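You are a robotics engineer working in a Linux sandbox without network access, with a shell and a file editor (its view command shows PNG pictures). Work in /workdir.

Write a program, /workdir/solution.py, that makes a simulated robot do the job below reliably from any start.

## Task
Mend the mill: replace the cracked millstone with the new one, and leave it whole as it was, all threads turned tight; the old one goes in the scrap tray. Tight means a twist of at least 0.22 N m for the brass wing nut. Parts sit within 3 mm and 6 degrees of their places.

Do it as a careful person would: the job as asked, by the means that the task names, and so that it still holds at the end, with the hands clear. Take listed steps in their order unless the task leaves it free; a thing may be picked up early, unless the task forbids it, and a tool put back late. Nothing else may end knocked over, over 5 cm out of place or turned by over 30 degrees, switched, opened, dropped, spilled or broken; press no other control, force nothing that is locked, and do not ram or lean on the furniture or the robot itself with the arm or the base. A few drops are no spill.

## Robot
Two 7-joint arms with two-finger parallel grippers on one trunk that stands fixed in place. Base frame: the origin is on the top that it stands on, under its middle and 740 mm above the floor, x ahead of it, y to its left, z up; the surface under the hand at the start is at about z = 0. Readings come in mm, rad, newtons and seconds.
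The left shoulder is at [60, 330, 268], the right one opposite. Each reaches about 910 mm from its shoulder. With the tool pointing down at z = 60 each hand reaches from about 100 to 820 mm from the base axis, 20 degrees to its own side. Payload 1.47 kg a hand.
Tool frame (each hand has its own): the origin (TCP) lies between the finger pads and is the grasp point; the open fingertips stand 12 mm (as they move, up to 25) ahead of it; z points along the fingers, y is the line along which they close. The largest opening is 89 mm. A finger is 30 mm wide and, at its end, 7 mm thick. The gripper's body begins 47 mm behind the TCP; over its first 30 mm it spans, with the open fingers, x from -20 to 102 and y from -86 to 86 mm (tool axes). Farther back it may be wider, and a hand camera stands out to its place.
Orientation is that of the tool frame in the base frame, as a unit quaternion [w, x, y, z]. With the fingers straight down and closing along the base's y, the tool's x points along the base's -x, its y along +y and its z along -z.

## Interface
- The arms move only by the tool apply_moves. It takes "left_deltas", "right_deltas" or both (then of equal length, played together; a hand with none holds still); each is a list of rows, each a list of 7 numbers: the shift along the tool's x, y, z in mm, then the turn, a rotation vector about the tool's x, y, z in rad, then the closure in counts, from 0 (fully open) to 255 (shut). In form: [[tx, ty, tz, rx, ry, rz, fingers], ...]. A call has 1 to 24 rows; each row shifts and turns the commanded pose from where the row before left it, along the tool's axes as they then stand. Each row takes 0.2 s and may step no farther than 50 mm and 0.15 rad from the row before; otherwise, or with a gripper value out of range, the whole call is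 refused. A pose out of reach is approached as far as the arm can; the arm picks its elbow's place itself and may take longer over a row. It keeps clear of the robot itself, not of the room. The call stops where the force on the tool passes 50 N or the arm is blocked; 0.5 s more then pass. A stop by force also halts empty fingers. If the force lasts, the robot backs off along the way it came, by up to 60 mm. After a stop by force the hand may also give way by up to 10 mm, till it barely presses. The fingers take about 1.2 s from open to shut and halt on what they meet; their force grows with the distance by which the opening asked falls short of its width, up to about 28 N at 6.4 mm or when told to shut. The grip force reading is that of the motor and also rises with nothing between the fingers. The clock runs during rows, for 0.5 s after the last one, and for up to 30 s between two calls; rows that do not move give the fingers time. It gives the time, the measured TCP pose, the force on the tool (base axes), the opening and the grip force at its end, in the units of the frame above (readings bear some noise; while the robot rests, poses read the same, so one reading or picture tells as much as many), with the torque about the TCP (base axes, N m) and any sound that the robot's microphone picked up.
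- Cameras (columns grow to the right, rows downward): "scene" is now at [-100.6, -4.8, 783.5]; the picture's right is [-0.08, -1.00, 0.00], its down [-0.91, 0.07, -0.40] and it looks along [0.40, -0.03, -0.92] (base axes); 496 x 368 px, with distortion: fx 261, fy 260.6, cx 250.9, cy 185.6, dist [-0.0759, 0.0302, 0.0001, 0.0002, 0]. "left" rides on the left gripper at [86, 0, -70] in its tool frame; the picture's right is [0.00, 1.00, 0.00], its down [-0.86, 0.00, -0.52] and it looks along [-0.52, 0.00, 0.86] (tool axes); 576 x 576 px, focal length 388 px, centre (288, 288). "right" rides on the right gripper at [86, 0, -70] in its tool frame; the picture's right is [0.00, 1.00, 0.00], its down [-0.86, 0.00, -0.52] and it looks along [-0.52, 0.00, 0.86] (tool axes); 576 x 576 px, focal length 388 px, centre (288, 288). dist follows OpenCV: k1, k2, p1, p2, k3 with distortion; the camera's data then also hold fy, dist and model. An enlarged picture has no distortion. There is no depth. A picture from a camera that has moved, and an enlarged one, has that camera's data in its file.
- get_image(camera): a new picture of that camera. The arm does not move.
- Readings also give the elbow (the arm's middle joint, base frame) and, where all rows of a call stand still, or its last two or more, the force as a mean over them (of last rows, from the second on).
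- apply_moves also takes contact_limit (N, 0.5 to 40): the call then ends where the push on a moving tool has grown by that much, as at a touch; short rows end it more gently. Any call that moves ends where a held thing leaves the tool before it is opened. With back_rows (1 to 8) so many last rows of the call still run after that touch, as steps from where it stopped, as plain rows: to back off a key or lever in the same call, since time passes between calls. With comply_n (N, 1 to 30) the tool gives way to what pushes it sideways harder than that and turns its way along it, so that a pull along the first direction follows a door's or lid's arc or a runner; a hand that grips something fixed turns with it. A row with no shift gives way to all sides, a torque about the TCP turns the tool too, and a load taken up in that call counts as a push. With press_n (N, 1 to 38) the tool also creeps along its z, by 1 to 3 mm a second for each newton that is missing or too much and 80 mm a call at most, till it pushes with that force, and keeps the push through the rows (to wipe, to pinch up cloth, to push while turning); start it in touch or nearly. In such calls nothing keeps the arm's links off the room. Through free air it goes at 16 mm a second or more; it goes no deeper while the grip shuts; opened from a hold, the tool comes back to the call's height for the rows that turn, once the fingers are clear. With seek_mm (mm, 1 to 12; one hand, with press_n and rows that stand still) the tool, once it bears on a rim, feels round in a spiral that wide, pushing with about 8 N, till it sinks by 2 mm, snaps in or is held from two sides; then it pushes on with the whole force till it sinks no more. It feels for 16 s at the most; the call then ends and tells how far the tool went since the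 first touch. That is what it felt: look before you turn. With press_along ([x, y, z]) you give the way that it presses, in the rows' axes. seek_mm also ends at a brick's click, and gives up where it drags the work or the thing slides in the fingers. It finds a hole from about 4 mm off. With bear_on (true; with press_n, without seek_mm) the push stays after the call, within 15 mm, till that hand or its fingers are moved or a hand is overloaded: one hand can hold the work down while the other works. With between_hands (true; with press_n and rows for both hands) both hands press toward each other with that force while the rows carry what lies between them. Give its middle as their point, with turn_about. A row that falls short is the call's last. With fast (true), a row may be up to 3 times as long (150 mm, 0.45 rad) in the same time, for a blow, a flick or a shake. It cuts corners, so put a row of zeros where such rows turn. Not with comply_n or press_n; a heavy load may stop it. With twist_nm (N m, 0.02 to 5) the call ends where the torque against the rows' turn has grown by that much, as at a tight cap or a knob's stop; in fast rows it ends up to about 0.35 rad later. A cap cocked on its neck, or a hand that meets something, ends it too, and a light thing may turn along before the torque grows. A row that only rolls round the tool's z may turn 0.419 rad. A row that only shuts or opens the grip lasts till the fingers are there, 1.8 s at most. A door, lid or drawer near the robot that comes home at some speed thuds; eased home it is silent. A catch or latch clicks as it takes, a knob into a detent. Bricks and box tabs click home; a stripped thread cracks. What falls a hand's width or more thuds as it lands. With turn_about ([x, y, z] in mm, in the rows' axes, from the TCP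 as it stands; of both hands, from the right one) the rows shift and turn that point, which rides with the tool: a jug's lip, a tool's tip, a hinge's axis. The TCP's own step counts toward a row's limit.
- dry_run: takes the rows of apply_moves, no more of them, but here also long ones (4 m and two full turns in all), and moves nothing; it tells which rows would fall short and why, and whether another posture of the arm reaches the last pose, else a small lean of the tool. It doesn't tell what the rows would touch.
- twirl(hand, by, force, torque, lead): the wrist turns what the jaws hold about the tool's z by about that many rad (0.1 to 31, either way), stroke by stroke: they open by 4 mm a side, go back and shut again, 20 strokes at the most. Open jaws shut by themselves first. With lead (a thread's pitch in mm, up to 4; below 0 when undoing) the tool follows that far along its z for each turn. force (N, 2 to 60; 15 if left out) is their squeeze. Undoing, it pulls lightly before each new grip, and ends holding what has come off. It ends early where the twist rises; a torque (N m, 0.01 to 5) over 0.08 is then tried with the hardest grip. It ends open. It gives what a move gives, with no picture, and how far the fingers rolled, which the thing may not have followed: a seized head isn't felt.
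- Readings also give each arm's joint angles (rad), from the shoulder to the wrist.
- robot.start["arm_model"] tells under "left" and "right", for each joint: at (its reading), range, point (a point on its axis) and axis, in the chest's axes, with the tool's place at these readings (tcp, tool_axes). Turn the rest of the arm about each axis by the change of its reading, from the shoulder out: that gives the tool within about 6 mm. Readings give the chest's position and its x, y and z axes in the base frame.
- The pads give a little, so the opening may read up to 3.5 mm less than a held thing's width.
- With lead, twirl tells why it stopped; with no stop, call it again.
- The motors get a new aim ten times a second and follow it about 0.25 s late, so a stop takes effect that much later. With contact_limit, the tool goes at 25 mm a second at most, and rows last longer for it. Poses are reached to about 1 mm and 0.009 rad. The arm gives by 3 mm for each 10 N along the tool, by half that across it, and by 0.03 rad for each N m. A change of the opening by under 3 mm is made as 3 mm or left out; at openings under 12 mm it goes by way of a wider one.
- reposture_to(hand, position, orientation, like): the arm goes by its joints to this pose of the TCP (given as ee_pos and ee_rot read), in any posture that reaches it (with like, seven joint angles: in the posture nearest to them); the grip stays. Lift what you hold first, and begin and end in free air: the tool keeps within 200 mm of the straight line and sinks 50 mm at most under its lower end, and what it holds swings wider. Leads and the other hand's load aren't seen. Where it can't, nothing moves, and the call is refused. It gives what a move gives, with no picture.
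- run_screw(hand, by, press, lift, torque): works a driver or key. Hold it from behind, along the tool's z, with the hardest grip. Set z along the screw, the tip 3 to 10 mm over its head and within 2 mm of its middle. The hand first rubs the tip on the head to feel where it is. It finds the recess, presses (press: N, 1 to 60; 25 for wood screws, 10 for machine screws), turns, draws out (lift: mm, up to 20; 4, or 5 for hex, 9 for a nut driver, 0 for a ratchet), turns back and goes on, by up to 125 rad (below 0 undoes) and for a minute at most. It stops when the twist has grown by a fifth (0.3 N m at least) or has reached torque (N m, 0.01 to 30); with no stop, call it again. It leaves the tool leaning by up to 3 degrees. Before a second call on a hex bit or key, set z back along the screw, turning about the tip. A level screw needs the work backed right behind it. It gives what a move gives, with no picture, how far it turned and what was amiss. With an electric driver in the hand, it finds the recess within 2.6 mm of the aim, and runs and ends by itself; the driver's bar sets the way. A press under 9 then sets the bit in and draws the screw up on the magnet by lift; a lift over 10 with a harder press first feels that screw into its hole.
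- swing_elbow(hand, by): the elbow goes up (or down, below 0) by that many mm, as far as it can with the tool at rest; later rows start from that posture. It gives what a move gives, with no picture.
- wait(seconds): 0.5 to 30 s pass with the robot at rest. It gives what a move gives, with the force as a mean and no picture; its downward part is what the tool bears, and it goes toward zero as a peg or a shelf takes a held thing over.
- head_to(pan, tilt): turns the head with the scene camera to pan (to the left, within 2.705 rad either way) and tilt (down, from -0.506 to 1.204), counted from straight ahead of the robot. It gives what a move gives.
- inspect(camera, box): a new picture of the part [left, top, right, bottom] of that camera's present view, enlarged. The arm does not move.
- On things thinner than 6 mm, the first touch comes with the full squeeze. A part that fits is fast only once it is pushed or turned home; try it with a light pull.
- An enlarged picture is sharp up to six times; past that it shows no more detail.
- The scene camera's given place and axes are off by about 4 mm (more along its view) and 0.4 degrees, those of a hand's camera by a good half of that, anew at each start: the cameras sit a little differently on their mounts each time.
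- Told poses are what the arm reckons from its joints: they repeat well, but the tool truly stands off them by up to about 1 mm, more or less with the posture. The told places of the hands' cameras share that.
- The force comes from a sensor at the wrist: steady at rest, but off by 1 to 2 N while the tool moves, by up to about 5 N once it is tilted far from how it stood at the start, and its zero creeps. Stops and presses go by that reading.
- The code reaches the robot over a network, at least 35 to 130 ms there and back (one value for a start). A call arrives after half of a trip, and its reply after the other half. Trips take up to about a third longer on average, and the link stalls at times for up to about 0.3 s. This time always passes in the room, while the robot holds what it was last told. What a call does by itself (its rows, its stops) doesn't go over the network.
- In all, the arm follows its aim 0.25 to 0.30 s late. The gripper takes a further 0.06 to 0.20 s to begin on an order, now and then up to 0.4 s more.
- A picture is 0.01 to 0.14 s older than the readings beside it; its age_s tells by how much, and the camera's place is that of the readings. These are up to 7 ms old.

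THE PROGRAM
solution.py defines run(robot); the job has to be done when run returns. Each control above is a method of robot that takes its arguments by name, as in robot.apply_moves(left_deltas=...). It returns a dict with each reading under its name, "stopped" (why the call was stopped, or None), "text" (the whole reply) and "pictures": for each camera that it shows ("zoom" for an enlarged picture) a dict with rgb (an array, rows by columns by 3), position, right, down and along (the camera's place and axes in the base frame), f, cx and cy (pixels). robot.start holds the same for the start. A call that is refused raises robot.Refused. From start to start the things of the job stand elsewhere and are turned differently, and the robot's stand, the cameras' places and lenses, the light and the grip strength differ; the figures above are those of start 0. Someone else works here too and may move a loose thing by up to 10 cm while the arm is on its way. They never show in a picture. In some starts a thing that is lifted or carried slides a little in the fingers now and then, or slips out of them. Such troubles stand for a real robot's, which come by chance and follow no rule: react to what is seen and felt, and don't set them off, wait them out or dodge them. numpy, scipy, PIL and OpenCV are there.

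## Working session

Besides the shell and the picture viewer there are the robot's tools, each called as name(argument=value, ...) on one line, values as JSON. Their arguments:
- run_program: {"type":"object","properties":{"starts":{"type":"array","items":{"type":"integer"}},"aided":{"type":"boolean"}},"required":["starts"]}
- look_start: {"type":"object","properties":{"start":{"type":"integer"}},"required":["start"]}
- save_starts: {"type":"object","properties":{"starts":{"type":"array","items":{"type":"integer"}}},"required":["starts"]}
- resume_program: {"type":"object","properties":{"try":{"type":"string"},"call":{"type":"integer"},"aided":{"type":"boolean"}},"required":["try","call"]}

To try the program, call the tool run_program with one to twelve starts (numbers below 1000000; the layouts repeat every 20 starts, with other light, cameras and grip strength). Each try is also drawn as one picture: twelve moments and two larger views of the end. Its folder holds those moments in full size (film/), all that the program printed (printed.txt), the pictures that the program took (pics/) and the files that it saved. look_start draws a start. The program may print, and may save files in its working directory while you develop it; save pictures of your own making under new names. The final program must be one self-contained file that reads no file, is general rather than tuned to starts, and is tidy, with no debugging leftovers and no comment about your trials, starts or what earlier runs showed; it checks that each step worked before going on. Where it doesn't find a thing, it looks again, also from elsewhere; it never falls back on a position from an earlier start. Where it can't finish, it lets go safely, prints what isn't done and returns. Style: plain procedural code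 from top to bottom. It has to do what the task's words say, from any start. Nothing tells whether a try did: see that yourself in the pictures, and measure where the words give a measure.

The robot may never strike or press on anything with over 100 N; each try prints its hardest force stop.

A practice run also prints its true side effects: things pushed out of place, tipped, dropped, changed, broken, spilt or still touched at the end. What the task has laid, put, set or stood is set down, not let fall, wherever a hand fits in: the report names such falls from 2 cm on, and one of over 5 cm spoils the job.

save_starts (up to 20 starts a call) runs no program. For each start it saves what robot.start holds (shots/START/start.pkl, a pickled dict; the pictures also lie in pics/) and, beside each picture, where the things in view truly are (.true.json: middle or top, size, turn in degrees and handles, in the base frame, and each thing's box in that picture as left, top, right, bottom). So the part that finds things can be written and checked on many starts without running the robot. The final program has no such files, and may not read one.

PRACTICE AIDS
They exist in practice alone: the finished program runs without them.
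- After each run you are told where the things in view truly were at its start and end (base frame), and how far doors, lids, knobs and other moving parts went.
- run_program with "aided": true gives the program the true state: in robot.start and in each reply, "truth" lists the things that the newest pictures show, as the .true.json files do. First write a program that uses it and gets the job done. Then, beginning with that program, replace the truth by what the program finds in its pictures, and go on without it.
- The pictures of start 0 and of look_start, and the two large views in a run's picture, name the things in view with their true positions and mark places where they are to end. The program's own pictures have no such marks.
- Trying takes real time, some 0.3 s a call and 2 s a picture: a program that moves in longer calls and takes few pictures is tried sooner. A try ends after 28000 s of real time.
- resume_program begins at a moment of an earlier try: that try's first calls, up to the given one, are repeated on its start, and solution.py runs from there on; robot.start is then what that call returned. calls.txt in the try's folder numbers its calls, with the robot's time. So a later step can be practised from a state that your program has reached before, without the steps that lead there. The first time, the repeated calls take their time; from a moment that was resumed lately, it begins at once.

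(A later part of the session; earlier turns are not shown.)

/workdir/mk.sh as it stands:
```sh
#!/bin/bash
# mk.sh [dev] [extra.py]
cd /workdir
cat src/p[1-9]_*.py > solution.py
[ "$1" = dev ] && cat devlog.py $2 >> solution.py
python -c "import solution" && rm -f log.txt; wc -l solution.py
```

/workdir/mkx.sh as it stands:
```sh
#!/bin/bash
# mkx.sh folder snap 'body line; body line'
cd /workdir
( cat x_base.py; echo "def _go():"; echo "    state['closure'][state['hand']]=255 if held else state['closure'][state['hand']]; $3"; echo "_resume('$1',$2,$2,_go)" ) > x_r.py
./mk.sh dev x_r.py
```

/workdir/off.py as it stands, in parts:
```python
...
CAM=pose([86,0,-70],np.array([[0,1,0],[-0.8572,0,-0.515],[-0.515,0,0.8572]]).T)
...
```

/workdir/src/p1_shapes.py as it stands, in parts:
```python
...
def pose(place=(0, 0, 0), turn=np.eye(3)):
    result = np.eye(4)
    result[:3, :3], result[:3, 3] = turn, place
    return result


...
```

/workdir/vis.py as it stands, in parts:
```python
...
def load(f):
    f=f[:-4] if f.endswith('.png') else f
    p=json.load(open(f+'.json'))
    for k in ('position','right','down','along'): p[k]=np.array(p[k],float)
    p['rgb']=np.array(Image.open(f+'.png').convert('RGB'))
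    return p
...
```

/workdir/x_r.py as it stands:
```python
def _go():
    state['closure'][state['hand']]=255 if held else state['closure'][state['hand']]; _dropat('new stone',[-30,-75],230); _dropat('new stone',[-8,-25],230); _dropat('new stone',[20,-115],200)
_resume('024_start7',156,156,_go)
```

```bash
cd /workdir; grep -v "   at \|text:" runs/027_start7/log.txt | cut -c1-170 | head -120
```

```text
  267 #159 DROPPED new stone [-30, -75] 230
  270 #161 RECOVER
  284 #173    tumble new stone 3 [320.9 -25.2  10. ] (303.9 -44.0 -57.4) yaw 27.1 tilt 8.8 b 0.18 err [-77.7 284.1 -57.6] true yaw 127 tilt 0
  284 #173    tumble new stone 3 [232.9  26.8 165. ] (227.6 67.4 153.5) yaw 20.3 tilt 62.0 b 0.18 err [-143.2  375.4  140.8] true yaw 127 tilt 0
  284 #173    tumble new stone 3 [284.9   2.8  30. ] (294.3 -2.2 5.9) yaw -5.9 tilt 8.5 b 0.23 err [-80.3 324.6   5.6] true yaw 127 tilt 0
  284 #173 EXAMINE new stone [299.9 -26.2  47.4] False None 
  301 #182    tumble new stone 3 [324.9  50.8  35. ] (308.8 24.3 10.6) yaw -1.2 tilt 30.0 b 0.25 err [-64.4 363.3   7.4] true yaw 127 tilt 0
  301 #182    tumble new stone 3 [344.9 154.8   5. ] (326.5 131.8 -63.8) yaw -0.2 tilt 6.3 b 0.05 err [-51.6 462.4 -63.9] true yaw 127 tilt 0
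  301 #182    tumble new stone 3 [340.9 110.8 120. ] (345.3 83.9 116.4) yaw -3.8 tilt 59.7 b 0.19 err [-30.5 432.5 104.5] true yaw 127 tilt 0
  301 #182 EXAMINE new stone [319.9 129.8  47.4] False None 
  337 #201 CAL right [-1.2  0.8 -3.9] [-0.1  0.2  0.1] (331.3 10.6 0.0) yaw -0.1 tilt 0.0 ['0.66', '0.66', '0.60', '0.67']
  351 #210    tumble new stone 3 [ 380.9 -329.2   30. ] (378.7 -327.4 0.2) yaw 66.3 tilt 0.1 b 0.73 err [0.7 0.6 0.2] true yaw 127 tilt 0
  351 #210 EXAMINE new stone [ 375.9 -318.2   47.4] True (378.7 -327.5 0.2) yaw 6.4 tilt 0.0 err [0.7 0.5 0.2] true yaw 127 tilt 0
  358 #212    mill (329.7 9.3 0.0) yaw -0.1 tilt 0.0
  358 #212    unwound? tool (380.7 409.5 418.3) yaw -165.9 wr 11 w 87.2 F [-0.4, 0.1, -0.1] Tz 0.00 j [ 0.3 -0.5 -0.4  1.9 -0.2  1.7]
  358 #218    best [ 376.7 -324.7   56.6] yaw -234 wrist_at 11 lean 20 tilt 160 (28, 56)
  369 #221    conv new stone 1 (377.2 -328.1 0.2) yaw 7.0 tilt 0.0 a 0.79 k 0.77 True err [-0.8 -0.1  0.2] true yaw 127 tilt 0
  372 #223    feel [ 375.1 -325.4   56.6] 7  tool (374.8 -325.4 56.8) yaw -232.8 wr 27 w 56.4 F [-0.2, 0.1, -0.1] Tz 0.02 j [ 1.   0.9  0.2  1.4 -0.4  0.6]
  372 #224    conv new stone 1 (377.3 -328.5 0.2) yaw 6.6 tilt 0.0 a 0.70 k 0.90 True err [-0.7 -0.5  0.2] true yaw 127 tilt 0
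  373 #225    feel [ 375.3 -325.7   56.6] 7  tool (375.5 -326.0 56.7) yaw -233.3 wr 26 w 56.4 F [-0.1, 0.1, -0.2] Tz 0.01 j [ 1.   0.9  0.2  1.4 -0.4  0.6]
  375 #226    closed new stone tool (375.7 -326.0 56.6) yaw -233.3 wr 26 w 27.9 F [0.6, 0.2, -0.4] Tz 0.05 j [ 1.   0.9  0.2  1.4 -0.4  0.6]
  377 #227 TAKEN new stone left
  377 #228    best [588.7 222.7  56.4] yaw -240 wrist_at -48 lean 20 tilt 160 
  393 #231    conv new stone 1 (590.7 218.9 44.1) yaw -0.2 tilt 0.2 a 0.67 k 0.80 True err [-1.2 -0.2  0.1] true yaw 120 tilt 0
  393 #231    load new stone [-16.6   1.3  54.5] 20.0 -61.2
  396 #233    feel [588.7 222.7  49. ] 5 hit tool (589.6 222.9 56.5) yaw -240.3 wr -74 w 27.9 F [-0.7, 0.7, -3.3] Tz 0.02 j [-0.1  0.4  0.3  2.1  0.4  0.4]
  400 #236    conv new stone 1 (590.3 220.1 0.0) yaw 59.0 tilt 0.0 a 0.78 k 0.82 True err [-0.7  0.1  0. ] true yaw 120 tilt 0
  400 #236 LETGO new stone
  400 #236 PARKED new stone (590.3 220.1 0.0) yaw -1.0 tilt 0.0 ([591.0, 220.0, 24.0], 30.0, 0)
  400 #237    best [590.3 220.1  57. ] yaw -181 wrist_at 11 lean 0 tilt 180 (28, 56)
  404 #239    conv new stone 1 (590.9 219.2 0.0) yaw -0.2 tilt 0.0 a 0.72 k 0.87 True err [-0.1 -0.8 -0. ] true yaw 120 tilt 0
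  408 #241    feel [590.9 219.2  57. ] 7  tool (590.7 219.4 57.5) yaw -180.0 wr 12 w 55.6 F [-0.3, 0.0, -0.3] Tz 0.02 j [ 0.2  0.5  0.   1.9 -0.   0.7]
  408 #242    conv new stone 1 (590.7 219.4 0.0) yaw 58.4 tilt 0.0 a 0.70 k 0.82 True err [-0.3 -0.6 -0. ] true yaw 120 tilt 0
  409 #243    feel [590.7 219.4  57. ] 7  tool (590.2 219.3 56.5) yaw -181.5 wr 11 w 55.6 F [-0.3, 0.1, 0.2] Tz 0.01 j [ 0.2  0.5  0.   1.9 -0.   0.7]
  411 #244    closed new stone tool (590.1 219.6 56.4) yaw -181.4 wr 11 w 27.9 F [0.9, 0.5, -0.2] Tz 0.02 j [ 0.2  0.5  0.   1.9 -0.   0.7]
  412 #245 TAKEN new stone left
  422 #249 DROPPED new stone [-8, -25] 230
  425 #251 RECOVER
  445 #264    tumble new stone 3 [667.2 400.7 140. ] (626.1 380.8 119.5) yaw 25.8 tilt 60.4 b 0.15 err [329.4 612.8 107.4] true yaw 163 tilt 0
  445 #264 EXAMINE new stone [650.2 331.7  47.4] False None 
  460 #273    tumble new stone 3 [315.2  40.7  25. ] (323.6 40.7 -8.7) yaw -1.3 tilt 3.9 b 0.28 err [  8.2 268.2  -8.8] true yaw 163 tilt 0
  460 #273    tumble new stone 3 [351.2  40.7  30. ] (349.5 25.0 2.1) yaw 27.5 tilt 13.0 b 0.22 err [ 32.8 257.4   1.5] true yaw 163 tilt 0
  460 #273    tumble new stone 3 [339.2 152.7  15. ] (311.4 129.3 -51.6) yaw 53.3 tilt 12.5 b 0.05 err [ -1.1 358.9 -52.1] true yaw 163 tilt 0
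  460 #273 EXAMINE new stone [326.2 131.7  47.4] False None 
  485 #286    tumble new stone 3 [ 319.2 -227.3   30. ] (316.5 -227.8 0.1) yaw -17.0 tilt 0.2 b 0.71 err [-0.5 -0.9  0.1] true yaw 163 tilt 0
  485 #286 EXAMINE new stone [ 318.2 -220.3   47.4] True (316.5 -227.9 0.0) yaw -16.9 tilt 0.0 err [-0.5 -0.9  0. ] true yaw 163 tilt 0
  485 #287    best [ 316.5 -227.9   57. ] yaw -257 wrist_at -12 lean 0 tilt 180 (28, 56)
  493 #289    conv new stone 1 (316.5 -227.7 0.0) yaw 42.8 tilt 0.0 a 0.77 k 0.84 True err [-0.5 -0.7  0. ] true yaw 163 tilt 0
  497 #291    feel [ 316.5 -227.7   57. ] 7  tool (316.2 -227.3 56.6) yaw -257.3 wr -10 w 55.6 F [-0.3, 0.1, 0.0] Tz 0.02 j [ 1.1  0.7  0.1  1.6 -0.1  0.9]
  497 #292    conv new stone 1 (316.4 -227.8 0.0) yaw 43.0 tilt 0.0 a 0.73 k 0.92 True err [-0.6 -0.8  0. ] true yaw 163 tilt 0
  498 #293    feel [ 316.4 -227.8   57. ] 7  tool (317.0 -228.6 58.0) yaw -256.8 wr -9 w 55.6 F [-0.1, 0.1, -0.2] Tz 0.02 j [ 1.1  0.7  0.1  1.6 -0.1  0.9]
  500 #294    closed new stone tool (316.7 -228.6 57.8) yaw -256.9 wr -9 w 27.9 F [0.7, -0.9, -0.1] Tz -0.01 j [ 1.1  0.7  0.1  1.6 -0.1  0.9]
  501 #295 TAKEN new stone left
  501 #296    best [590.6 219.3  57.8] yaw -240 wrist_at -48 lean 0 tilt 180 
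  501 #297       STOP stopped in row 6 (left hand): the held thing left the tool; the commanded pose is now the measured one
  509 #297    !! follow Mishap the new stone slipped out of the fingers tool (357.9 -161.9 102.6) yaw -254.5 wr -14 w 0.0 F [-0.4, 0.0, -0.6] Tz 0.02 j [ 1.   0.5  0.1  1
  513 #299 RECOVER
  527 #311    tumble new stone 3 [ 337.5 -198.1   40. ] (336.1 -198.3 -0.2) yaw 44.5 tilt 0.2 b 0.74 err [ 0.1 -0.4 -0.2] true yaw 165 tilt 0
  527 #311 EXAMINE new stone [ 332.5 -199.1   47.4] True (336.1 -198.4 -0.2) yaw -15.2 tilt 0.0 err [ 0.1 -0.4 -0.2] true yaw 165 tilt 0
  527 #312    best [ 336.1 -198.4   56.8] yaw -255 wrist_at -13 lean 0 tilt 180 (28, 56)
  534 #314    conv new stone 1 (336.2 -198.2 -0.2) yaw 44.7 tilt 0.0 a 0.76 k 0.89 True err [ 0.2 -0.2 -0.2] true yaw 165 tilt 0
  538 #316    feel [ 336.2 -198.2   56.8] 7  tool (336.5 -197.8 57.2) yaw -255.5 wr -11 w 56.0 F [0.1, 0.0, 0.3] Tz 0.02 j [ 1.   0.6  0.1  1.7 -0.1  0.8]
  538 #317    conv new stone 1 (336.1 -198.4 -0.2) yaw 45.4 tilt 0.0 a 0.73 k 0.92 True err [ 0.1 -0.4 -0.2] true yaw 165 tilt 0
  539 #318    feel [ 336.1 -198.4   56.8] 7  tool (336.6 -198.0 57.6) yaw -255.0 wr -10 w 56.0 F [0.0, -0.1, 0.1] Tz 0.01 j [ 1.   0.6  0.1  1.7 -0.1  0.8]
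  541 #319    closed new stone tool (336.2 -198.2 57.4) yaw -254.6 wr -10 w 27.9 F [-1.6, 0.1, 0.4] Tz 0.00 j [ 1.   0.6  0.1  1.7 -0.1  0.8]
  542 #320 TAKEN new stone left
  542 #321    best [590.1 220.2  57.6] yaw 90 wrist_at -78 lean 0 tilt 180 
  556 #324    conv new stone 1 (590.8 218.7 45.1) yaw -29.9 tilt 0.2 a 0.69 k 0.96 True err [-0.1 -1.3  0.1] true yaw 150 tilt 0
  556 #324    load new stone [ 0.3  0.6 57.3] 0.4 -60.5
  560 #326    feel [590.1 220.2  49.4] 5 hit tool (590.5 220.0 57.5) yaw -269.8 wr -82 w 27.9 F [-0.1, -0.2, -3.2] Tz -0.01 j [ 0.3  0.5 -0.1  1.9  0.1  0.7]
  563 #329    conv new stone 1 (590.3 219.5 0.0) yaw 29.3 tilt 0.0 a 0.74 k 0.87 True err [-0.7 -1.5  0. ] true yaw 150 tilt 0
  563 #329 LETGO new stone
  563 #329 PARKED new stone (590.3 219.5 0.0) yaw -30.7 tilt 0.0 ([591.0, 221.0, 24.0], 60.0, 0)
  563 #330    best [590.3 219.5  57. ] yaw -211 wrist_at -19 lean 0 tilt 180 (28, 56)
  567 #332    conv new stone 1 (590.3 219.6 0.0) yaw 29.8 tilt 0.0 a 0.72 k 0.85 True err [-0.7 -1.4 -0. ] true yaw 150 tilt 0
  571 #334    feel [590.3 219.6  57. ] 7  tool (590.0 219.5 57.0) yaw -210.6 wr -26 w 55.6 F [0.0, 0.2, -0.2] Tz 0.02 j [ 0.4  0.5 -0.3  1.9  0.2  0.7]
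  571 #335    conv new stone 1 (590.4 219.5 0.0) yaw 29.1 tilt 0.0 a 0.73 k 0.89 True err [-0.6 -1.5  0. ] true yaw 150 tilt 0
  572 #336    feel [590.4 219.5  57. ] 7  tool (591.0 220.0 56.9) yaw -210.6 wr -26 w 55.6 F [-0.4, -0.2, -0.2] Tz 0.02 j [ 0.4  0.5 -0.3  1.9  0.2  0.7]
  574 #337    closed new stone tool (590.0 219.9 56.3) yaw -210.6 wr -26 w 27.9 F [0.4, 0.0, -0.5] Tz -0.01 j [ 0.5  0.5 -0.3  1.9  0.2  0.7]
  575 #338 TAKEN new stone left
  585 #342 DROPPED new stone [20, -115] 200
  588 #344 RECOVER
  603 #356    tumble new stone 3 [ 355.8 -109.4   55. ] (350.0 -88.0 29.0) yaw 19.9 tilt 40.5 b 0.67 err [ 0.  -1.3  0.3] true yaw 137 tilt 40
  603 #356 EXAMINE new stone [ 358.8 -106.4   47.4] True (350.0 -88.0 29.0) yaw -29.5 tilt 40.5 err [ 0.  -1.3  0.3] true yaw 137 tilt 40
  603 #357    best [ 354.5 -122.5   73.6] yaw -225 wrist_at 12 lean -13 tilt 152 (28, 56)
  610 #359    conv new stone 1 (349.7 -88.8 29.1) yaw -28.9 tilt 40.6 a 0.79 k 0.85 True err [-0.3 -2.1  0.3] true yaw 137 tilt 40
  614 #361    feel [ 354.1 -123.3   73.5] 7  tool (353.4 -122.5 73.4) yaw -224.4 wr 30 w 56.0 F [-0.4, -0.1, 0.0] Tz -0.02 j [ 1.2  0.7 -0.1  1.5 -0.3  1.3]
  614 #362    conv new stone 1 (349.8 -88.9 28.9) yaw -28.3 tilt 40.7 a 0.74 k 0.93 True err [-0.2 -2.3  0.1] true yaw 137 tilt 40
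  614 #363    feel [ 354.2 -123.6   73.3] 7  tool (354.4 -124.3 74.1) yaw -223.4 wr 31 w 56.0 F [-0.5, 0.0, -0.1] Tz -0.03 j [ 1.2  0.7 -0.1  1.5 -0.3  1.3]
  616 #364    closed new stone tool (354.9 -123.8 74.5) yaw -223.5 wr 31 w 27.9 F [0.7, 2.2, 2.8] Tz -0.02 j [ 1.2  0.7 -0.1  1.5 -0.3  1.3]
  618 #365 TAKEN new stone left
  618 #366    best [587.5 222.4  57.5] yaw -209 wrist_at -18 lean 20 tilt 160 
  633 #369    conv new stone 1 (590.7 220.3 44.8) yaw -30.2 tilt 0.6 a 0.67 k 0.89 True err [-1.5 -0.8 -0.2] true yaw 150 tilt 1
  633 #369    load new stone [-17.5   1.2  55.5] 19.2 0.5
  637 #371    feel [587.5 222.4  50.6] 5 hit tool (587.4 222.7 58.1) yaw -209.3 wr -45 w 27.9 F [-1.0, 0.0, -2.0] Tz 0.02 j [ 0.3  0.4 -0.1  2.2  0.5  0.2]
  640 #374    conv new stone 1 (588.8 220.8 0.0) yaw 31.0 tilt 0.0 a 0.76 k 0.84 True err [-1.2 -0.2 -0. ] true yaw 151 tilt 0
  640 #374 LETGO new stone
  640 #374 PARKED new stone (588.8 220.8 0.0) yaw -29.0 tilt 0.0 ([590.0, 221.0, 24.0], 61.0, 0)
```

```bash
cd /workdir; ./mkx.sh 024_start7 176 "_dropat('crank',[-20,130],190); _dropat('crank',[-8,50],200); _dropat('crank',[-3,15],200); _dropat('crank',[0,0],200,'mill')"
```

```text
1534 solution.py
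```

resume_program(try="024_start7", call=176, aided=true)

```text
start 7: the program ran to its end; ended at 2337 s after 777 calls; force stops 0; side effects: none; picture: runs/028_start7/film.png
truly, at the start (base frame, mm): new millstone middle [345.0, -196.0, 24.0], turned 8.0 degrees; mill crank middle [330.0, 5.0, 109.0], turned -90.0 degrees; mill hopper middle [330.0, 10.0, 124.0], turned -90.0 degrees; brass wing nut middle [330.0, 10.0, 155.0], turned -90.0 degrees; cracked millstone middle [330.0, 10.0, 80.0], turned -90.0 degrees; scrap tray top [300.0, 220.0, 4.0], turned -90.0 degrees; scrap tray middle [300.0, 220.0, 11.0], turned -90.0 degrees; corn mill leaflet middle [610.0, -275.0, 133.0], turned -105.0 degrees; canning jar middle [700.0, 410.0, 84.0], turned -76.0 degrees
truly, at the end (base frame, mm): new millstone middle [330.0, 10.0, 80.0], turned 30.0 degrees; mill crank middle [287.0, 111.0, 17.0], turned 19.0 degrees; mill hopper middle [451.0, 199.0, 20.0], turned -90.0 degrees; brass wing nut middle [510.0, 101.0, 12.0], turned 32.0 degrees; cracked millstone middle [299.0, 221.0, 28.0], turned -90.0 degrees; scrap tray top [298.0, 223.0, 4.0], turned -91.0 degrees; corn mill leaflet middle [610.0, -275.0, 133.0], turned -105.0 degrees
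Trying again: the fingers cannot be put round the crank.
Trying again: the crank had fallen and had to be stood up first.
Trying again: the fingers did not close properly on the crank.
Trying again: the fingers cannot be put round the crank.
Trying again: the fingers did not close properly on the crank.
Trying again: the crank had fallen and had to be stood up first.
Trying again: the fingers did not close properly on the crank.
Trying again: the crank is not to be found.
Trying again: the crank is not to be found.
Trying again: the crank is not to be found.
Trying again: the crank is not to be found.
Trying again: the crank is not to be found.
STUCK the same step keeps going wrong
real 3451
```

```bash
cd /workdir; grep -v "   at \|text:\|feel" runs/028_start7/log.txt | cut -c1-170 | head -120
```

```text
  296 #179 DROPPED crank [-20, 130] 190
  299 #181 RECOVER
  313 #193    tumble crank 3 [309.6 206.3  65. ] (306.6 138.4 65.0) yaw -3.1 tilt 9.8 b 0.69 err [-0.9 -1.4 -0.7] true yaw -4 tilt 10
  313 #193 EXAMINE crank [316.6 231.3  18. ] True (306.6 138.4 65.0) yaw -3.1 tilt 9.8 err [-0.9 -1.4 -0.7] true yaw -4 tilt 10
  313 #194    best [304.6 142.4  91.1] yaw -243 wrist_at -26 lean 10 tilt 170 (42, 62)
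  337 #196    conv crank 1 (306.6 138.6 65.6) yaw -2.9 tilt 10.5 a 0.61 k 0.75 True err [-1.1 -1.  -0. ] true yaw -4 tilt 10
  341 #199    conv crank 1 (306.6 139.1 65.3) yaw -3.0 tilt 10.2 a 0.70 k 0.64 True err [-1.  -0.6 -0.4] true yaw -4 tilt 10
  343 #201    closed crank tool (303.9 143.8 91.3) yaw -243.4 wr -41 w 42.0 F [-0.4, 0.5, -0.2] Tz -0.02 j [ 0.5 -0.4  0.1  2.9  0.3  0.5]
  345 #202 TAKEN crank left
  345 #203    best [509.3 360.5  26.6] yaw -240 wrist_at -64 lean 0 tilt 180 
  352 #205    conv crank 1 (509.2 359.3 41.8) yaw -0.2 tilt 0.8 a 0.73 k 0.62 True err [-0.3 -1.  -0.2] true yaw 0 tilt 0
  352 #205    load crank [ 0.8  0.7 29.6] 0.6 -59.8
  359 #210    conv crank 1 (509.6 359.5 0.0) yaw -0.1 tilt 0.0 a 0.65 k 0.75 True err [-0.4 -0.8  0. ] true yaw 0 tilt 0
  359 #210 LETGO crank
  359 #210 PARKED crank (509.6 359.5 0.0) yaw -0.1 tilt 0.0 ([510.0, 355.0, 29.0], -90.0, 0)
  359 #211    best [509.6 359.5  26.5] yaw -120 wrist_at 56 lean 0 tilt 180 (42, 62)
  365 #213    conv crank 1 (509.6 359.7 0.0) yaw -0.1 tilt 0.0 a 0.68 k 0.64 True err [-0.5 -0.6  0. ] true yaw 0 tilt 0
  369 #216    conv crank 1 (450.9 459.0 0.0) yaw -119.0 tilt 0.0 a 0.78 k 0.65 True err [-63.7 106.6   0. ] true yaw 0 tilt 0
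  371 #218    best [450.9 459.   26.5] yaw -239 wrist_at -77 lean 0 tilt 180 (42, 62)
  376 #220    conv crank 1 (509.9 359.3 0.0) yaw 0.3 tilt 0.0 a 0.70 k 0.69 True err [-0.1 -1.   0. ] true yaw 0 tilt 0
  376 #221    best [509.9 359.3  26.5] yaw -120 wrist_at 57 lean 0 tilt 180 (42, 62)
  381 #223    conv crank 1 (509.4 359.5 0.0) yaw -0.1 tilt 0.0 a 0.68 k 0.67 True err [-0.6 -0.8  0. ] true yaw 0 tilt 0
  385 #226    conv crank 1 (451.8 460.9 0.0) yaw -120.6 tilt 0.0 a 0.78 k 0.62 True err [-62.7 108.6  -0. ] true yaw 0 tilt 0
  387 #228    best [451.8 460.9  26.5] yaw -241 wrist_at -79 lean 0 tilt 180 (42, 62)
  392 #230    conv crank 1 (509.6 359.4 0.0) yaw 0.3 tilt 0.0 a 0.68 k 0.69 True err [-0.4 -0.9  0. ] true yaw 0 tilt 0
  392 #231    best [509.6 359.4  26.5] yaw -120 wrist_at 57 lean 0 tilt 180 (42, 62)
  398 #233    conv crank 1 (509.4 359.6 0.0) yaw -0.1 tilt 0.0 a 0.68 k 0.64 True err [-0.6 -0.7  0. ] true yaw 0 tilt 0
  402 #236    conv crank 1 (451.9 461.0 0.0) yaw -120.9 tilt 0.0 a 0.78 k 0.62 True err [-62.7 108.7  -0. ] true yaw 0 tilt 0
  403 #237    !! take Mishap the fingers cannot be put round the crank tool (509.2 359.8 71.9) yaw -120.2 wr 52 w 61.6 F [-0.2, 0.1, -0.4] Tz 0.01 j [ 0.2  0.2 -0.3  2.3 
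  403 #237    !! take Mishap the fingers cannot be put round the crank tool (509.2 359.8 71.9) yaw -120.2 wr 52 w 61.6 F [-0.2, 0.1, -0.4] Tz 0.01 j [ 0.2  0.2 -0.3  2.3 
  407 #239 RECOVER
  407 #240    best [451.9 461.   26.5] yaw -241 wrist_at -79 lean 0 tilt 180 (42, 62)
  412 #242    conv crank 1 (509.3 359.2 0.0) yaw -0.0 tilt 0.0 a 0.67 k 0.74 True err [-0.7 -1.1  0. ] true yaw 0 tilt 0
  412 #243    best [509.3 359.2  26.5] yaw -240 wrist_at -64 lean 0 tilt 180 (42, 62)
  415 #245    conv crank 1 (509.5 359.5 0.0) yaw -0.1 tilt 0.0 a 0.62 k 0.75 True err [-0.5 -0.8  0. ] true yaw 0 tilt 0
  420 #248    conv crank 1 (509.1 359.5 0.0) yaw -0.1 tilt 0.0 a 0.69 k 0.79 True err [-0.9 -0.8 -0. ] true yaw 0 tilt 0
  422 #250    closed crank tool (509.1 359.3 26.7) yaw -239.9 wr -70 w 42.0 F [-0.6, 0.1, -0.1] Tz 0.03 j [ 0.2  0.3 -0.2  2.3  0.1  0.5]
  424 #251 TAKEN crank left
  433 #255    !!MOVED scrap tray [300. 220.  11.] [298. 223.  11.]
  433 #255 DROPPED crank [-8, 50] 200
  436 #257 RECOVER
  451 #269    tumble crank 3 [245.6 199.4  40. ] (178.2 182.3 27.8) yaw -160.8 tilt 88.1 b 0.50 err [-0.5 -0.2  2. ] true yaw -85 tilt 89
  451 #269    tumble crank 3 [178.1 190.4  30. ] (244.1 189.1 25.8) yaw 176.8 tilt 88.1 b 0.27 err [74.9  7.5 -0.2] true yaw -85 tilt 89
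  451 #269 EXAMINE crank [243.6 210.9  18. ] True (178.2 182.3 27.8) yaw -160.8 tilt 88.1 err [-0.5 -0.2  2. ] true yaw -85 tilt 89
  451 #269    best NONE
  451 #297    best [ 88.8 212.3  34.7] yaw -265 wrist_at -9 lean -24 tilt 155 (22, 44)
  489 #300    conv crank 1 (178.4 181.3 25.8) yaw -166.8 tilt 88.6 a 0.64 k 0.65 True err [-0.3 -1.2 -0.3] true yaw -85 tilt 89
  494 #303    conv crank 1 (178.1 181.6 25.9) yaw -162.8 tilt 87.6 a 0.47 k 0.80 True err [-0.6 -0.9  0.1] true yaw -85 tilt 89
  497 #305    closed crank tool (88.7 209.3 32.1) yaw -265.5 wr -1 w 22.8 F [-0.2, -0.1, 0.1] Tz -0.03 j [ 1.1 -0.5  0.6  3.1  0.2  0.9]
  498 #306 TAKEN crank left
  498 #307    best [307.6 379.7  45.6] yaw -239 wrist_at -70 lean -25 tilt 155 
  509 #310    conv crank 1 (396.1 394.7 59.8) yaw -46.1 tilt 79.1 a 0.49 k 0.83 True err [ 0.8 -2.7  2.5] true yaw -58 tilt 78
  509 #310    load crank [ 44.5 -83.9  13.9] 104.2 -169.5
  515 #315    conv crank 1 (376.7 419.8 0.0) yaw -63.2 tilt 0.0 a 0.17 k 0.65 False err [  8.  -15.6  12. ] true yaw -53 tilt 113
  515 #315    conv crank 1 (434.9 473.0 0.0) yaw 133.0 tilt 0.0 a 0.25 k 0.74 False err [74.8 43.6 12. ] true yaw -53 tilt 113
  515 #315 LETGO crank
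  520 #317 RECOVER
  533 #329    tumble crank 3 [429.5 462.1  15. ] (376.4 423.9 21.9) yaw -57.8 tilt 67.6 b 0.36 err [ 25.7 -32.9  16.2] true yaw -53 tilt 113
  533 #329    tumble crank 3 [375.5 417.1  25. ] (336.1 368.9 16.8) yaw -54.3 tilt 72.3 b 0.19 err [-49.3 -45.7   8.5] true yaw -53 tilt 113
  533 #329 EXAMINE crank [432.  464.6  18. ] True (376.4 423.9 21.9) yaw -57.8 tilt 67.6 err [ 25.7 -32.9  16.2] true yaw -53 tilt 113
  533 #329    best NONE
  533 #330    best [331.9 346.4  56.7] yaw -231 wrist_at -54 lean -24 tilt 156 (22, 44)
  571 #333    conv crank 1 (377.4 423.7 21.6) yaw -56.1 tilt 66.6 a 0.47 k 0.70 True err [ 26.1 -33.2  16.3] true yaw -53 tilt 113
  574 #336    conv crank 1 (377.5 423.8 21.9) yaw -57.6 tilt 67.0 a 0.63 k 0.07 True err [ 25.7 -33.4  16.5] true yaw -53 tilt 113
  577 #338    !! close_on Mishap the fingers did not close properly on the crank tool (330.4 347.1 55.8) yaw -232.8 wr -26 w 0.0 F [-0.2, -0.2, 0.3] Tz -0.01 j [ 1.1 -0.1
  577 #338    !! take Mishap the fingers did not close properly on the crank tool (330.4 347.1 55.8) yaw -232.8 wr -26 w 0.0 F [-0.2, -0.2, 0.3] Tz -0.01 j [ 1.1 -0.1 -1.
  577 #338    !! take Mishap the fingers did not close properly on the crank tool (330.4 347.1 55.8) yaw -232.8 wr -26 w 0.0 F [-0.2, -0.2, 0.3] Tz -0.01 j [ 1.1 -0.1 -1.
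  581 #340 RECOVER
  595 #352    tumble crank 3 [432.  464.8  20. ] (386.0 413.8 30.7) yaw 111.5 tilt 110.5 b 0.36 err [ 0.  -2.   4.2] true yaw -53 tilt 113
  595 #352    tumble crank 3 [378.  419.8  30. ] (331.5 385.5 17.2) yaw -27.6 tilt 66.6 b 0.21 err [-20.  -71.9  10.9] true yaw -53 tilt 113
  595 #352 EXAMINE crank [430.  462.8  18. ] True (386.0 413.8 30.7) yaw 111.5 tilt 110.5 err [ 0.  -2.   4.2] true yaw -53 tilt 113
  595 #352    best NONE
  595 #353    best [300.1 386.9  44.7] yaw -51 wrist_at 115 lean -24 tilt 155 (22, 44)
  628 #355    conv crank 1 (386.9 415.5 30.9) yaw 112.6 tilt 109.7 a 0.21 k 0.63 False err [ 0.6 -0.4  4.7] true yaw -53 tilt 113
  646 #368    tumble crank 3 [431.5 463.8  20. ] (386.1 413.7 30.8) yaw 110.7 tilt 110.0 b 0.36 err [ 0.  -2.   4.5] true yaw -53 tilt 113
  646 #368    tumble crank 3 [382.  423.3  30. ] (321.6 389.7 21.1) yaw -60.6 tilt 68.5 b 0.22 err [-29.7 -67.5  15.1] true yaw -53 tilt 113
  646 #368 EXAMINE crank [434.  466.3  18. ] True (386.1 413.7 30.8) yaw 110.7 tilt 110.0 err [ 0.  -2.   4.5] true yaw -53 tilt 113
  646 #368    best NONE
  646 #369    best [300.2 386.8  45.4] yaw -51 wrist_at 115 lean -24 tilt 155 (22, 44)
  679 #371    conv crank 1 (387.0 415.6 30.9) yaw 111.6 tilt 109.2 a 0.24 k 0.59 False err [ 0.7 -0.3  5. ] true yaw -53 tilt 113
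  698 #384    tumble crank 3 [431.6 463.7  15. ] (386.1 413.8 30.6) yaw 111.1 tilt 110.3 b 0.36 err [ 0.1 -2.   4.1] true yaw -53 tilt 113
  698 #384    tumble crank 3 [382.1 423.2  30. ] (325.0 384.7 8.2) yaw -36.2 tilt 66.9 b 0.21 err [-25.1 -71.9   2.2] true yaw -53 tilt 113
  698 #384 EXAMINE crank [429.6 466.2  18. ] True (386.1 413.8 30.6) yaw 111.1 tilt 110.3 err [ 0.1 -2.   4.1] true yaw -53 tilt 113
  698 #384    best NONE
  698 #385    best [300.2 386.9  44.8] yaw -51 wrist_at 115 lean -24 tilt 155 (22, 44)
  731 #387    conv crank 1 (386.6 414.9 30.4) yaw 110.7 tilt 109.4 a 0.22 k 0.64 False err [ 0.6 -0.7  4.4] true yaw -53 tilt 113
  750 #400    tumble crank 3 [431.6 463.8  15. ] (386.1 414.0 30.4) yaw 111.6 tilt 110.3 b 0.36 err [ 0.2 -1.7  4. ] true yaw -53 tilt 113
  750 #400    tumble crank 3 [382.1 423.3  30. ] (324.9 384.9 8.3) yaw -36.3 tilt 66.4 b 0.21 err [-25.4 -71.7   2.5] true yaw -53 tilt 113
  750 #400 EXAMINE crank [429.6 466.3  18. ] True (386.1 414.0 30.4) yaw 111.6 tilt 110.3 err [ 0.2 -1.7  4. ] true yaw -53 tilt 113
  750 #400    best NONE
  750 #401    best [300.1 387.2  44.4] yaw -52 wrist_at 115 lean -24 tilt 155 (22, 44)
  782 #403    conv crank 1 (386.5 415.3 30.6) yaw 112.7 tilt 109.4 a 0.25 k 0.64 False err [ 0.5 -0.3  4.5] true yaw -53 tilt 113
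  801 #416    tumble crank 3 [431.6 464.   20. ] (385.9 413.9 30.4) yaw 111.5 tilt 110.3 b 0.35 err [-0.  -1.8  4. ] true yaw -53 tilt 113
  801 #416    tumble crank 3 [382.1 423.5  30. ] (325.0 385.3 7.7) yaw -33.6 tilt 67.4 b 0.21 err [-25.4 -71.6   1.3] true yaw -53 tilt 113
  801 #416 EXAMINE crank [429.6 466.5  18. ] True (385.9 413.9 30.4) yaw 111.5 tilt 110.3 err [-0.  -1.8  4. ] true yaw -53 tilt 113
  801 #416    best NONE
  801 #417    best [299.9 387.2  44.4] yaw -52 wrist_at 115 lean -24 tilt 155 (22, 44)
  834 #419    conv crank 1 (386.7 415.3 30.7) yaw 112.6 tilt 109.3 a 0.23 k 0.64 False err [ 0.7 -0.4  4.6] true yaw -53 tilt 113
  834 #419    !! take Mishap the fingers cannot be put round the crank tool (300.0 386.4 278.0) yaw -51.5 wr 157 w 44.5 F [-0.8, 0.0, -0.2] Tz 0.05 j [ 0.8 -1.6 -0.8  2.6
  834 #419    !! take Mishap the fingers cannot be put round the crank tool (300.0 386.4 278.0) yaw -51.5 wr 157 w 44.5 F [-0.8, 0.0, -0.2] Tz 0.05 j [ 0.8 -1.6 -0.8  2.6
  838 #421 RECOVER
  856 #434    tumble crank 3 [431.4 463.9  20. ] (386.0 413.9 30.7) yaw 110.3 tilt 109.9 b 0.34 err [-0.  -1.8  4.5] true yaw -53 tilt 113
  856 #434    tumble crank 3 [381.9 423.4  35. ] (345.9 381.8 28.4) yaw -104.8 tilt 74.3 b 0.27 err [-39.  -31.3  17.6] true yaw -53 tilt 113
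  856 #434 EXAMINE crank [433.9 466.4  18. ] True (386.0 413.9 30.7) yaw 110.3 tilt 109.9 err [-0.  -1.8  4.5] true yaw -53 tilt 113
  856 #434    best NONE
  856 #435    best [300.2 387.1  45.5] yaw -51 wrist_at 115 lean -24 tilt 155 (22, 44)
  890 #437    conv crank 1 (386.8 415.2 30.7) yaw 111.8 tilt 109.1 a 0.22 k 0.63 False err [ 0.6 -0.5  4.8] true yaw -53 tilt 113
  908 #450    tumble crank 3 [431.5 463.9  20. ] (385.9 414.0 30.1) yaw 112.0 tilt 110.2 b 0.35 err [ 0.  -1.7  3.7] true yaw -53 tilt 113
  908 #450    tumble crank 3 [382.  423.4  30. ] (325.4 385.5 7.6) yaw -31.8 tilt 67.8 b 0.20 err [-24.9 -71.5   0.9] true yaw -53 tilt 113
  908 #450 EXAMINE crank [429.5 466.4  18. ] True (385.9 414.0 30.1) yaw 112.0 tilt 110.2 err [ 0.  -1.7  3.7] true yaw -53 tilt 113
  908 #450    best NONE
  908 #451    best [299.8 387.3  43.8] yaw -52 wrist_at 115 lean -24 tilt 155 (22, 44)
  941 #453    conv crank 1 (386.6 415.4 30.4) yaw 113.2 tilt 109.4 a 0.25 k 0.63 False err [ 0.6 -0.3  4.4] true yaw -53 tilt 113
  960 #466    tumble crank 3 [431.4 464.   20. ] (385.9 413.8 30.4) yaw 111.7 tilt 110.2 b 0.35 err [ 0.1 -1.8  4. ] true yaw -53 tilt 113
  960 #466    tumble crank 3 [381.9 423.5  35. ] (324.9 384.9 8.9) yaw -36.5 tilt 66.7 b 0.21 err [-25.3 -71.7   2.9] true yaw -53 tilt 113
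  960 #466 EXAMINE crank [429.4 466.5  18. ] True (385.9 413.8 30.4) yaw 111.7 tilt 110.2 err [ 0.1 -1.8  4. ] true yaw -53 tilt 113
  960 #466    best NONE
  960 #467    best [299.9 387.2  44.2] yaw -52 wrist_at 115 lean -24 tilt 155 (22, 44)
  992 #469    conv crank 1 (387.1 414.8 30.7) yaw 112.6 tilt 109.3 a 0.25 k 0.61 False err [ 1.  -0.9  4.6] true yaw -53 tilt 113
 1011 #482    tumble crank 3 [431.4 463.8  20. ] (386.0 413.9 30.4) yaw 111.0 tilt 110.1 b 0.36 err [ 0.  -1.8  4. ] true yaw -53 tilt 113
```

```bash
cd /workdir
grep -v "   at \|text:\|feel\|tumble\|!! take" runs/028_start7/log.txt | cut -c1-150 | sed -n '105,200p'; cat > t19.py <<'E'
from off import *
import sys
for f in sorted(glob.glob('runs/%s/pics/*_left.png'%sys.argv[1])):
    j=json.load(open(f[:-4]+'.json'));cam=pose(j['position'],np.array([j['right'],j['down'],j['along']]).T);t=cam@inv(CAM)
    print(f.split('/')[-1][:-9],t[:3,3].round().astype(int),end='; ')
E
python t19.py 028_start7 | cut -c1-4200
```

```text
 1164 #530 EXAMINE crank [375.9 418.2  18. ] True (385.3 413.9 29.1) yaw 115.5 tilt 110.9 err [-0.1 -1.4  2.2] true yaw -53 tilt 113
 1164 #530    best NONE
 1164 #531    best [298.6 388.1  40.1] yaw -52 wrist_at 114 lean -24 tilt 156 (22, 44)
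 1202 #534    conv crank 1 (384.1 415.3 28.3) yaw 117.9 tilt 112.6 a 0.66 k 0.51 True err [-0.6  0.3  0.5] true yaw -53 tilt 113
 1207 #537    conv crank 1 (384.1 414.9 27.7) yaw 121.6 tilt 113.3 a 0.69 k 0.43 True err [-0.4 -0.1 -0.5] true yaw -53 tilt 113
 1210 #539    closed crank tool (296.6 390.0 34.8) yaw -53.4 wr 121 w 22.8 F [-0.6, 0.2, 0.6] Tz 0.03 j [ 0.5 -0.9 -1.6  3.  -0.9  0.6]
 1211 #540 TAKEN crank left
 1211 #541    best [435.7 496.7  40.8] yaw -240 wrist_at -84 lean 65 tilt 115 
 1223 #544    conv crank 1 (362.8 449.7 264.2) yaw 120.5 tilt 22.0 a 0.75 k 0.56 True err [-1.3 -0.1 -0.9] true yaw 120 tilt 22
 1223 #544    load crank [-29.1  86.2  17.4] 86.9 -176.9
 1232 #549    conv crank 1 (364.4 452.4 0.0) yaw 112.6 tilt 0.0 a 0.57 k 0.50 True err [-1.7  1.5  0. ] true yaw 113 tilt 0
 1232 #549 LETGO crank
 1236 #551 RECOVER
 1236 #552    best [364.4 452.4  26.5] yaw -187 wrist_at -29 lean 0 tilt 180 (42, 62)
 1242 #554    conv crank 1 (365.7 449.5 0.0) yaw 112.8 tilt 0.0 a 0.61 k 0.69 True err [-0.4 -1.4  0. ] true yaw 113 tilt 0
 1246 #557    conv crank 1 (365.6 449.5 0.0) yaw 112.8 tilt 0.0 a 0.68 k 0.54 True err [-0.5 -1.4  0. ] true yaw 113 tilt 0
 1249 #559    closed crank tool (365.1 449.7 27.0) yaw -187.3 wr 6 w 42.0 F [-2.2, 0.4, 4.2] Tz -0.07 j [ 1.1 -0.4 -1.6  2.7 -0.8  0.6]
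 1251 #560 TAKEN crank left
 1251 #561    best [509.5 360.1  27. ] yaw -180 wrist_at -4 lean 0 tilt 180 
 1256 #563    conv crank 1 (509.9 359.9 37.5) yaw 120.0 tilt 0.8 a 0.72 k 0.58 True err [-1.1 -1.6  0.5] true yaw 120 tilt 1
 1256 #563    load crank [ 0.   1.4 33.1] 0.8 -119.9
 1263 #568    conv crank 1 (510.5 358.6 0.0) yaw 119.4 tilt 0.0 a 0.65 k 0.61 True err [ 0.1 -1.8  0. ] true yaw 120 tilt 0
 1263 #568 LETGO crank
 1263 #568 PARKED crank (510.5 358.6 0.0) yaw 119.4 tilt 0.0 ([515.0, 363.0, 29.0], 30.0, 0)
 1269 #570    unwound? tool (339.9 329.9 419.7) yaw -180.1 wr -8 w 69.5 F [-0.4, 0.1, 0.6] Tz 0.01 j [-0.3 -0.6  0.2  2.   0.1  1.7]
 1269 #571    best [510.5 358.6  26.5] yaw -181 wrist_at -4 lean 0 tilt 180 (42, 62)
 1273 #573    conv crank 1 (510.2 358.8 0.0) yaw 119.4 tilt 0.0 a 0.61 k 0.61 True err [-0.2 -1.6 -0. ] true yaw 120 tilt 0
 1277 #576    conv crank 1 (510.3 358.8 0.0) yaw 119.4 tilt 0.0 a 0.69 k 0.70 True err [-0.1 -1.6  0. ] true yaw 120 tilt 0
 1280 #578    closed crank tool (510.3 358.7 27.2) yaw -180.6 wr 1 w 42.0 F [-1.1, -0.1, 0.6] Tz 0.00 j [-0.3  0.3  0.2  2.3 -0.1  0.5]
 1282 #579 TAKEN crank left
 1291 #583 DROPPED crank [-3, 15] 200
 1294 #585 RECOVER
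 1310 #597 EXAMINE crank [213.1  99.7  18. ] False None 
 1351 #606 EXAMINE crank [289.6 135.7  18. ] False None 
 1400 #619 EXAMINE crank [343.6 158.2  18. ] True (276.2 121.2 23.3) yaw -76.8 tilt 63.3 err [-24.6  32.9  19.1] true yaw 109 tilt 118
 1400 #619    best NONE
 1400 #626    best [184.1 124.3  50.5] yaw -72 wrist_at 167 lean 0 tilt 177 (22, 44)
 1439 #629    conv crank 1 (276.8 120.9 22.9) yaw -77.1 tilt 63.1 a 0.36 k 0.52 True err [-24.1  32.5  18.8] true yaw 109 tilt 118
 1444 #632    conv crank 1 (277.4 120.5 22.6) yaw -77.9 tilt 63.1 a 0.38 k 0.62 True err [-23.8  32.   18.4] true yaw 109 tilt 118
 1446 #634    !! close_on Mishap the fingers did not close properly on the crank tool (185.2 122.0 48.7) yaw -71.2 wr 149 w 0.0 F [-0.3, 0.2, 0.7] Tz 
 1450 #636 RECOVER
 1470 #649 EXAMINE crank [284.9 132.5  18. ] False None 
 1510 #658 EXAMINE crank [212.9 101.   18. ] False None 
 1559 #671 EXAMINE crank [347.9 155.   18. ] False None 
 1632 #701    unwound? tool (379.6 409.4 479.2) yaw -166.1 wr 8 w 73.2 F [-0.4, 0.0, 0.3] Tz 0.00 j [ 0.2 -0.4 -0.3  1.7 -0.1  1.8]
 1632 #701 RECOVER
 1648 #713 EXAMINE crank [284.9 132.5  18. ] False None 
 1689 #722 EXAMINE crank [212.9 101.   18. ] False None 
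 1738 #735 EXAMINE crank [347.9 155.   18. ] False None 
 1810 #764    unwound? tool (381.3 409.6 478.4) yaw -166.4 wr -2 w 87.2 F [-0.6, 0.4, 0.6] Tz 0.01 j [-0.3 -0.4  0.1  1.7  0.   1.8]
 1810 #764 RECOVER
 1826 #776 EXAMINE crank [284.9 132.5  18. ] False None 
 1866 #785 EXAMINE crank [212.9 101.   18. ] False None 
 1915 #798 EXAMINE crank [347.9 155.   18. ] False None 
 1987 #827    unwound? tool (380.8 409.3 477.9) yaw -166.2 wr -10 w 87.2 F [-0.5, 0.7, 0.1] Tz 0.01 j [-0.8 -0.4  0.4  1.7  0.2  1.9]
 1987 #827 RECOVER
 2003 #839 EXAMINE crank [284.9 132.5  18. ] False None 
 2044 #848 EXAMINE crank [212.9 101.   18. ] False None 
 2092 #861 EXAMINE crank [347.9 155.   18. ] False None 
 2162 #890    unwound? tool (377.7 409.9 478.6) yaw -166.1 wr -11 w 87.2 F [-0.8, 0.5, 0.4] Tz 0.01 j [-0.8 -0.4  0.4  1.7  0.2  1.9]
 2162 #890 RECOVER
 2178 #902 EXAMINE crank [284.9 132.5  18. ] False None 
 2218 #911 EXAMINE crank [212.9 101.   18. ] False None 
 2266 #924 EXAMINE crank [347.9 155.   18. ] False None 
 2337 #953    unwound? tool (378.6 410.1 476.7) yaw -166.0 wr -11 w 87.2 F [-0.7, 1.0, 0.4] Tz 0.01 j [-0.9 -0.4  0.4  1.7  0.2  1.9]
 2337 #953 RECOVER
1004 [509 121 328]; 1007 [391 319 328]; 1010 [162 319 327]; 1013 [ 70 119 329]; 1016 [162 -79 328]; 1019 [392 -78 328]; 223 [310 138 329]; 226 [317 231 169]; 230 [316 230 169]; 233 [317 230 168]; 237 [304 142 164]; 240 [305 143  90]; 247 [509 360  70]; 252 [509 360  98]; 255 [510 358 133]; 258 [510 358  25]; 263 [451 458 134]; 266 [508 358 134]; 269 [509 359  25]; 274 [452 461 133]; 277 [509 357 134]; 280 [509 358  25]; 286 [451 460 133]; 290 [509 359 133]; 293 [509 359  25]; 306 [322  59 327]; 309 [244 211 169]; 312 [244 210 169]; 315 [243 210 167]; 347 [ 88 212 159]; 350 [ 88 209  31]; 358 [306 379  90]; 363 [307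 378 127]; 368 [397 394 328]; 371 [431 464 168]; 374 [431 462 169]; 377 [432 463 168]; 382 [332 347 139]; 385 [331 347  54]; 392 [377 423 328]; 395 [430 461 169]; 398 [430 462 169]; 402 [429 461 169]; 406 [300 386 277]; 410 [386 413 329]; 413 [434 465 169]; 416 [433 465 169]; 419 [434 465 169]; 423 [300 385 277]; 427 [386 413 328]; 430 [429 465 169]; 433 [429 465 169]; 436 [430 465 168]; 440 [300 386 277]; 444 [386 413 328]; 447 [430 466 169]; 450 [429 466 169]; 453 [429 465 169]; 457 [300 386 276]; 461 [386 413 329]; 464 [430 466 169]; 467 [428 465 169]; 470 [430 465 169]; 474 [300 385 277]; 480 [386 414 328]; 483 [433 466 168]; 486 [433 465 168]; 489 [434 465 168]; 493 [300 385 276]; 497 [386 413 329]; 500 [429 465 168]; 503 [429 465 168]; 506 [430 465 169]; 510 [300 386 277]; 514 [386 414 329]; 517 [428 466 168]; 520 [429 465 168]; 523 [430 465 168]; 527 [300 386 277]; 531 [386 414 329]; 534 [433 465 168]; 537 [434 465 168]; 540 [435 465 168]; 544 [299 387 276]; 548 [386 414 329]; 551 [429 467 169]; 554 [429 464 168]; 557 [429 466 169]; 562 [333 345 134]; 565 [333 345  52]; 572 [377 423 329]; 575 [429 463 169]; 578 [429 462 168]; 581 [430 462 169]; 584 [375 417 169]; 588 [375 417 168]; 591 [375 418 169]; 595 [298 387 278]; 598 [298 391  35]; 606 [434 496 296]; 611 [435 497 112]; 616 [363 451 133]; 619 [365 449  25]; 625 [509 360  69]; 630 [508 359 101]; 635 [510 359 134]; 638 [510 359  24]; 651 [327  24 328]; 654 [213  99 169]; 657 [212 100 169]; 660 [213  98 169]; 663 [289 134 168]; 666 [289 135 169]; 669 [290 135 168]; 674 [326  24 329]; 677 [343 156 168]; 680 [343 157 168]; 683 [343 157 168]; 693 [184 123 135]; 696 [184 122  48]; 705 [277 119 328]; 708 [285 132 168]; 711 [285 131 168]; 714 [285 131 168]; 717 [212 100 168]; 720 [212 100 169]; 723 [213 100 169]; 728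 [276 119 329]; 731 [348 154 168]; 734 [348 154 169]; 737 [348 154 169]; 745 [508 120 328]; 748 [392 319 328]; 751 [162 318 328]; 754 [ 69 120 329]; 757 [161 -79 330]; 760 [391 -79 329]; 771 [277 119 328]; 774 [284 132 169]; 777 [285 132 169]; 780 [284 131 168]; 783 [212  99 168]; 786 [212 100 169]; 789 [213 101 168]; 794 [277 119 328]; 797 [348 154 168]; 800 [347 155 168]; 803 [348 155 169]; 810 [508 120 329]; 813 [392 319 328]; 816 [162 319 328]; 819 [ 69 120 329]; 822 [162 -80 329]; 825 [392 -78 328]; 836 [277 119 329]; 839 [285 132 169]; 842 [284 132 169]; 845 [285 130 168]; 848 [212 100 169]; 851 [212 100 169]; 854 [213 100 169]; 858 [276 120 329]; 862 [347 153 169]; 865 [347 154 169]; 868 [348 154 169]; 875 [507 120 328]; 878 [392 319 329]; 881 [161 318 329]; 884 [ 70 120 328]; 887 [163 -79 330]; 890 [391 -78 329]; 900 [276 120 328]; 903 [285 131 169]; 906 [284 131 168]; 909 [284 131 168]; 913 [213 100 168]; 916 [213 100 168]; 919 [213 101 168]; 923 [276 118 328]; 926 [348 155 169]; 929 [347 153 168]; 932 [348 154 168]; 939 [506 119 327]; 942 [391 319 328]; 945 [162 319 328]; 949 [ 70 119 328]; 952 [162 -79 329]; 955 [392 -78 328]; 965 [277 119 329]; 968 [285 131 168]; 971 [284 132 169]; 974 [285 131 168]; 977 [212  99 169]; 980 [212 100 168]; 983 [213 100 168]; 987 [276 119 327]; 991 [347 153 169]; 994 [347 154 168]; 997 [348 154 169]; 
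```

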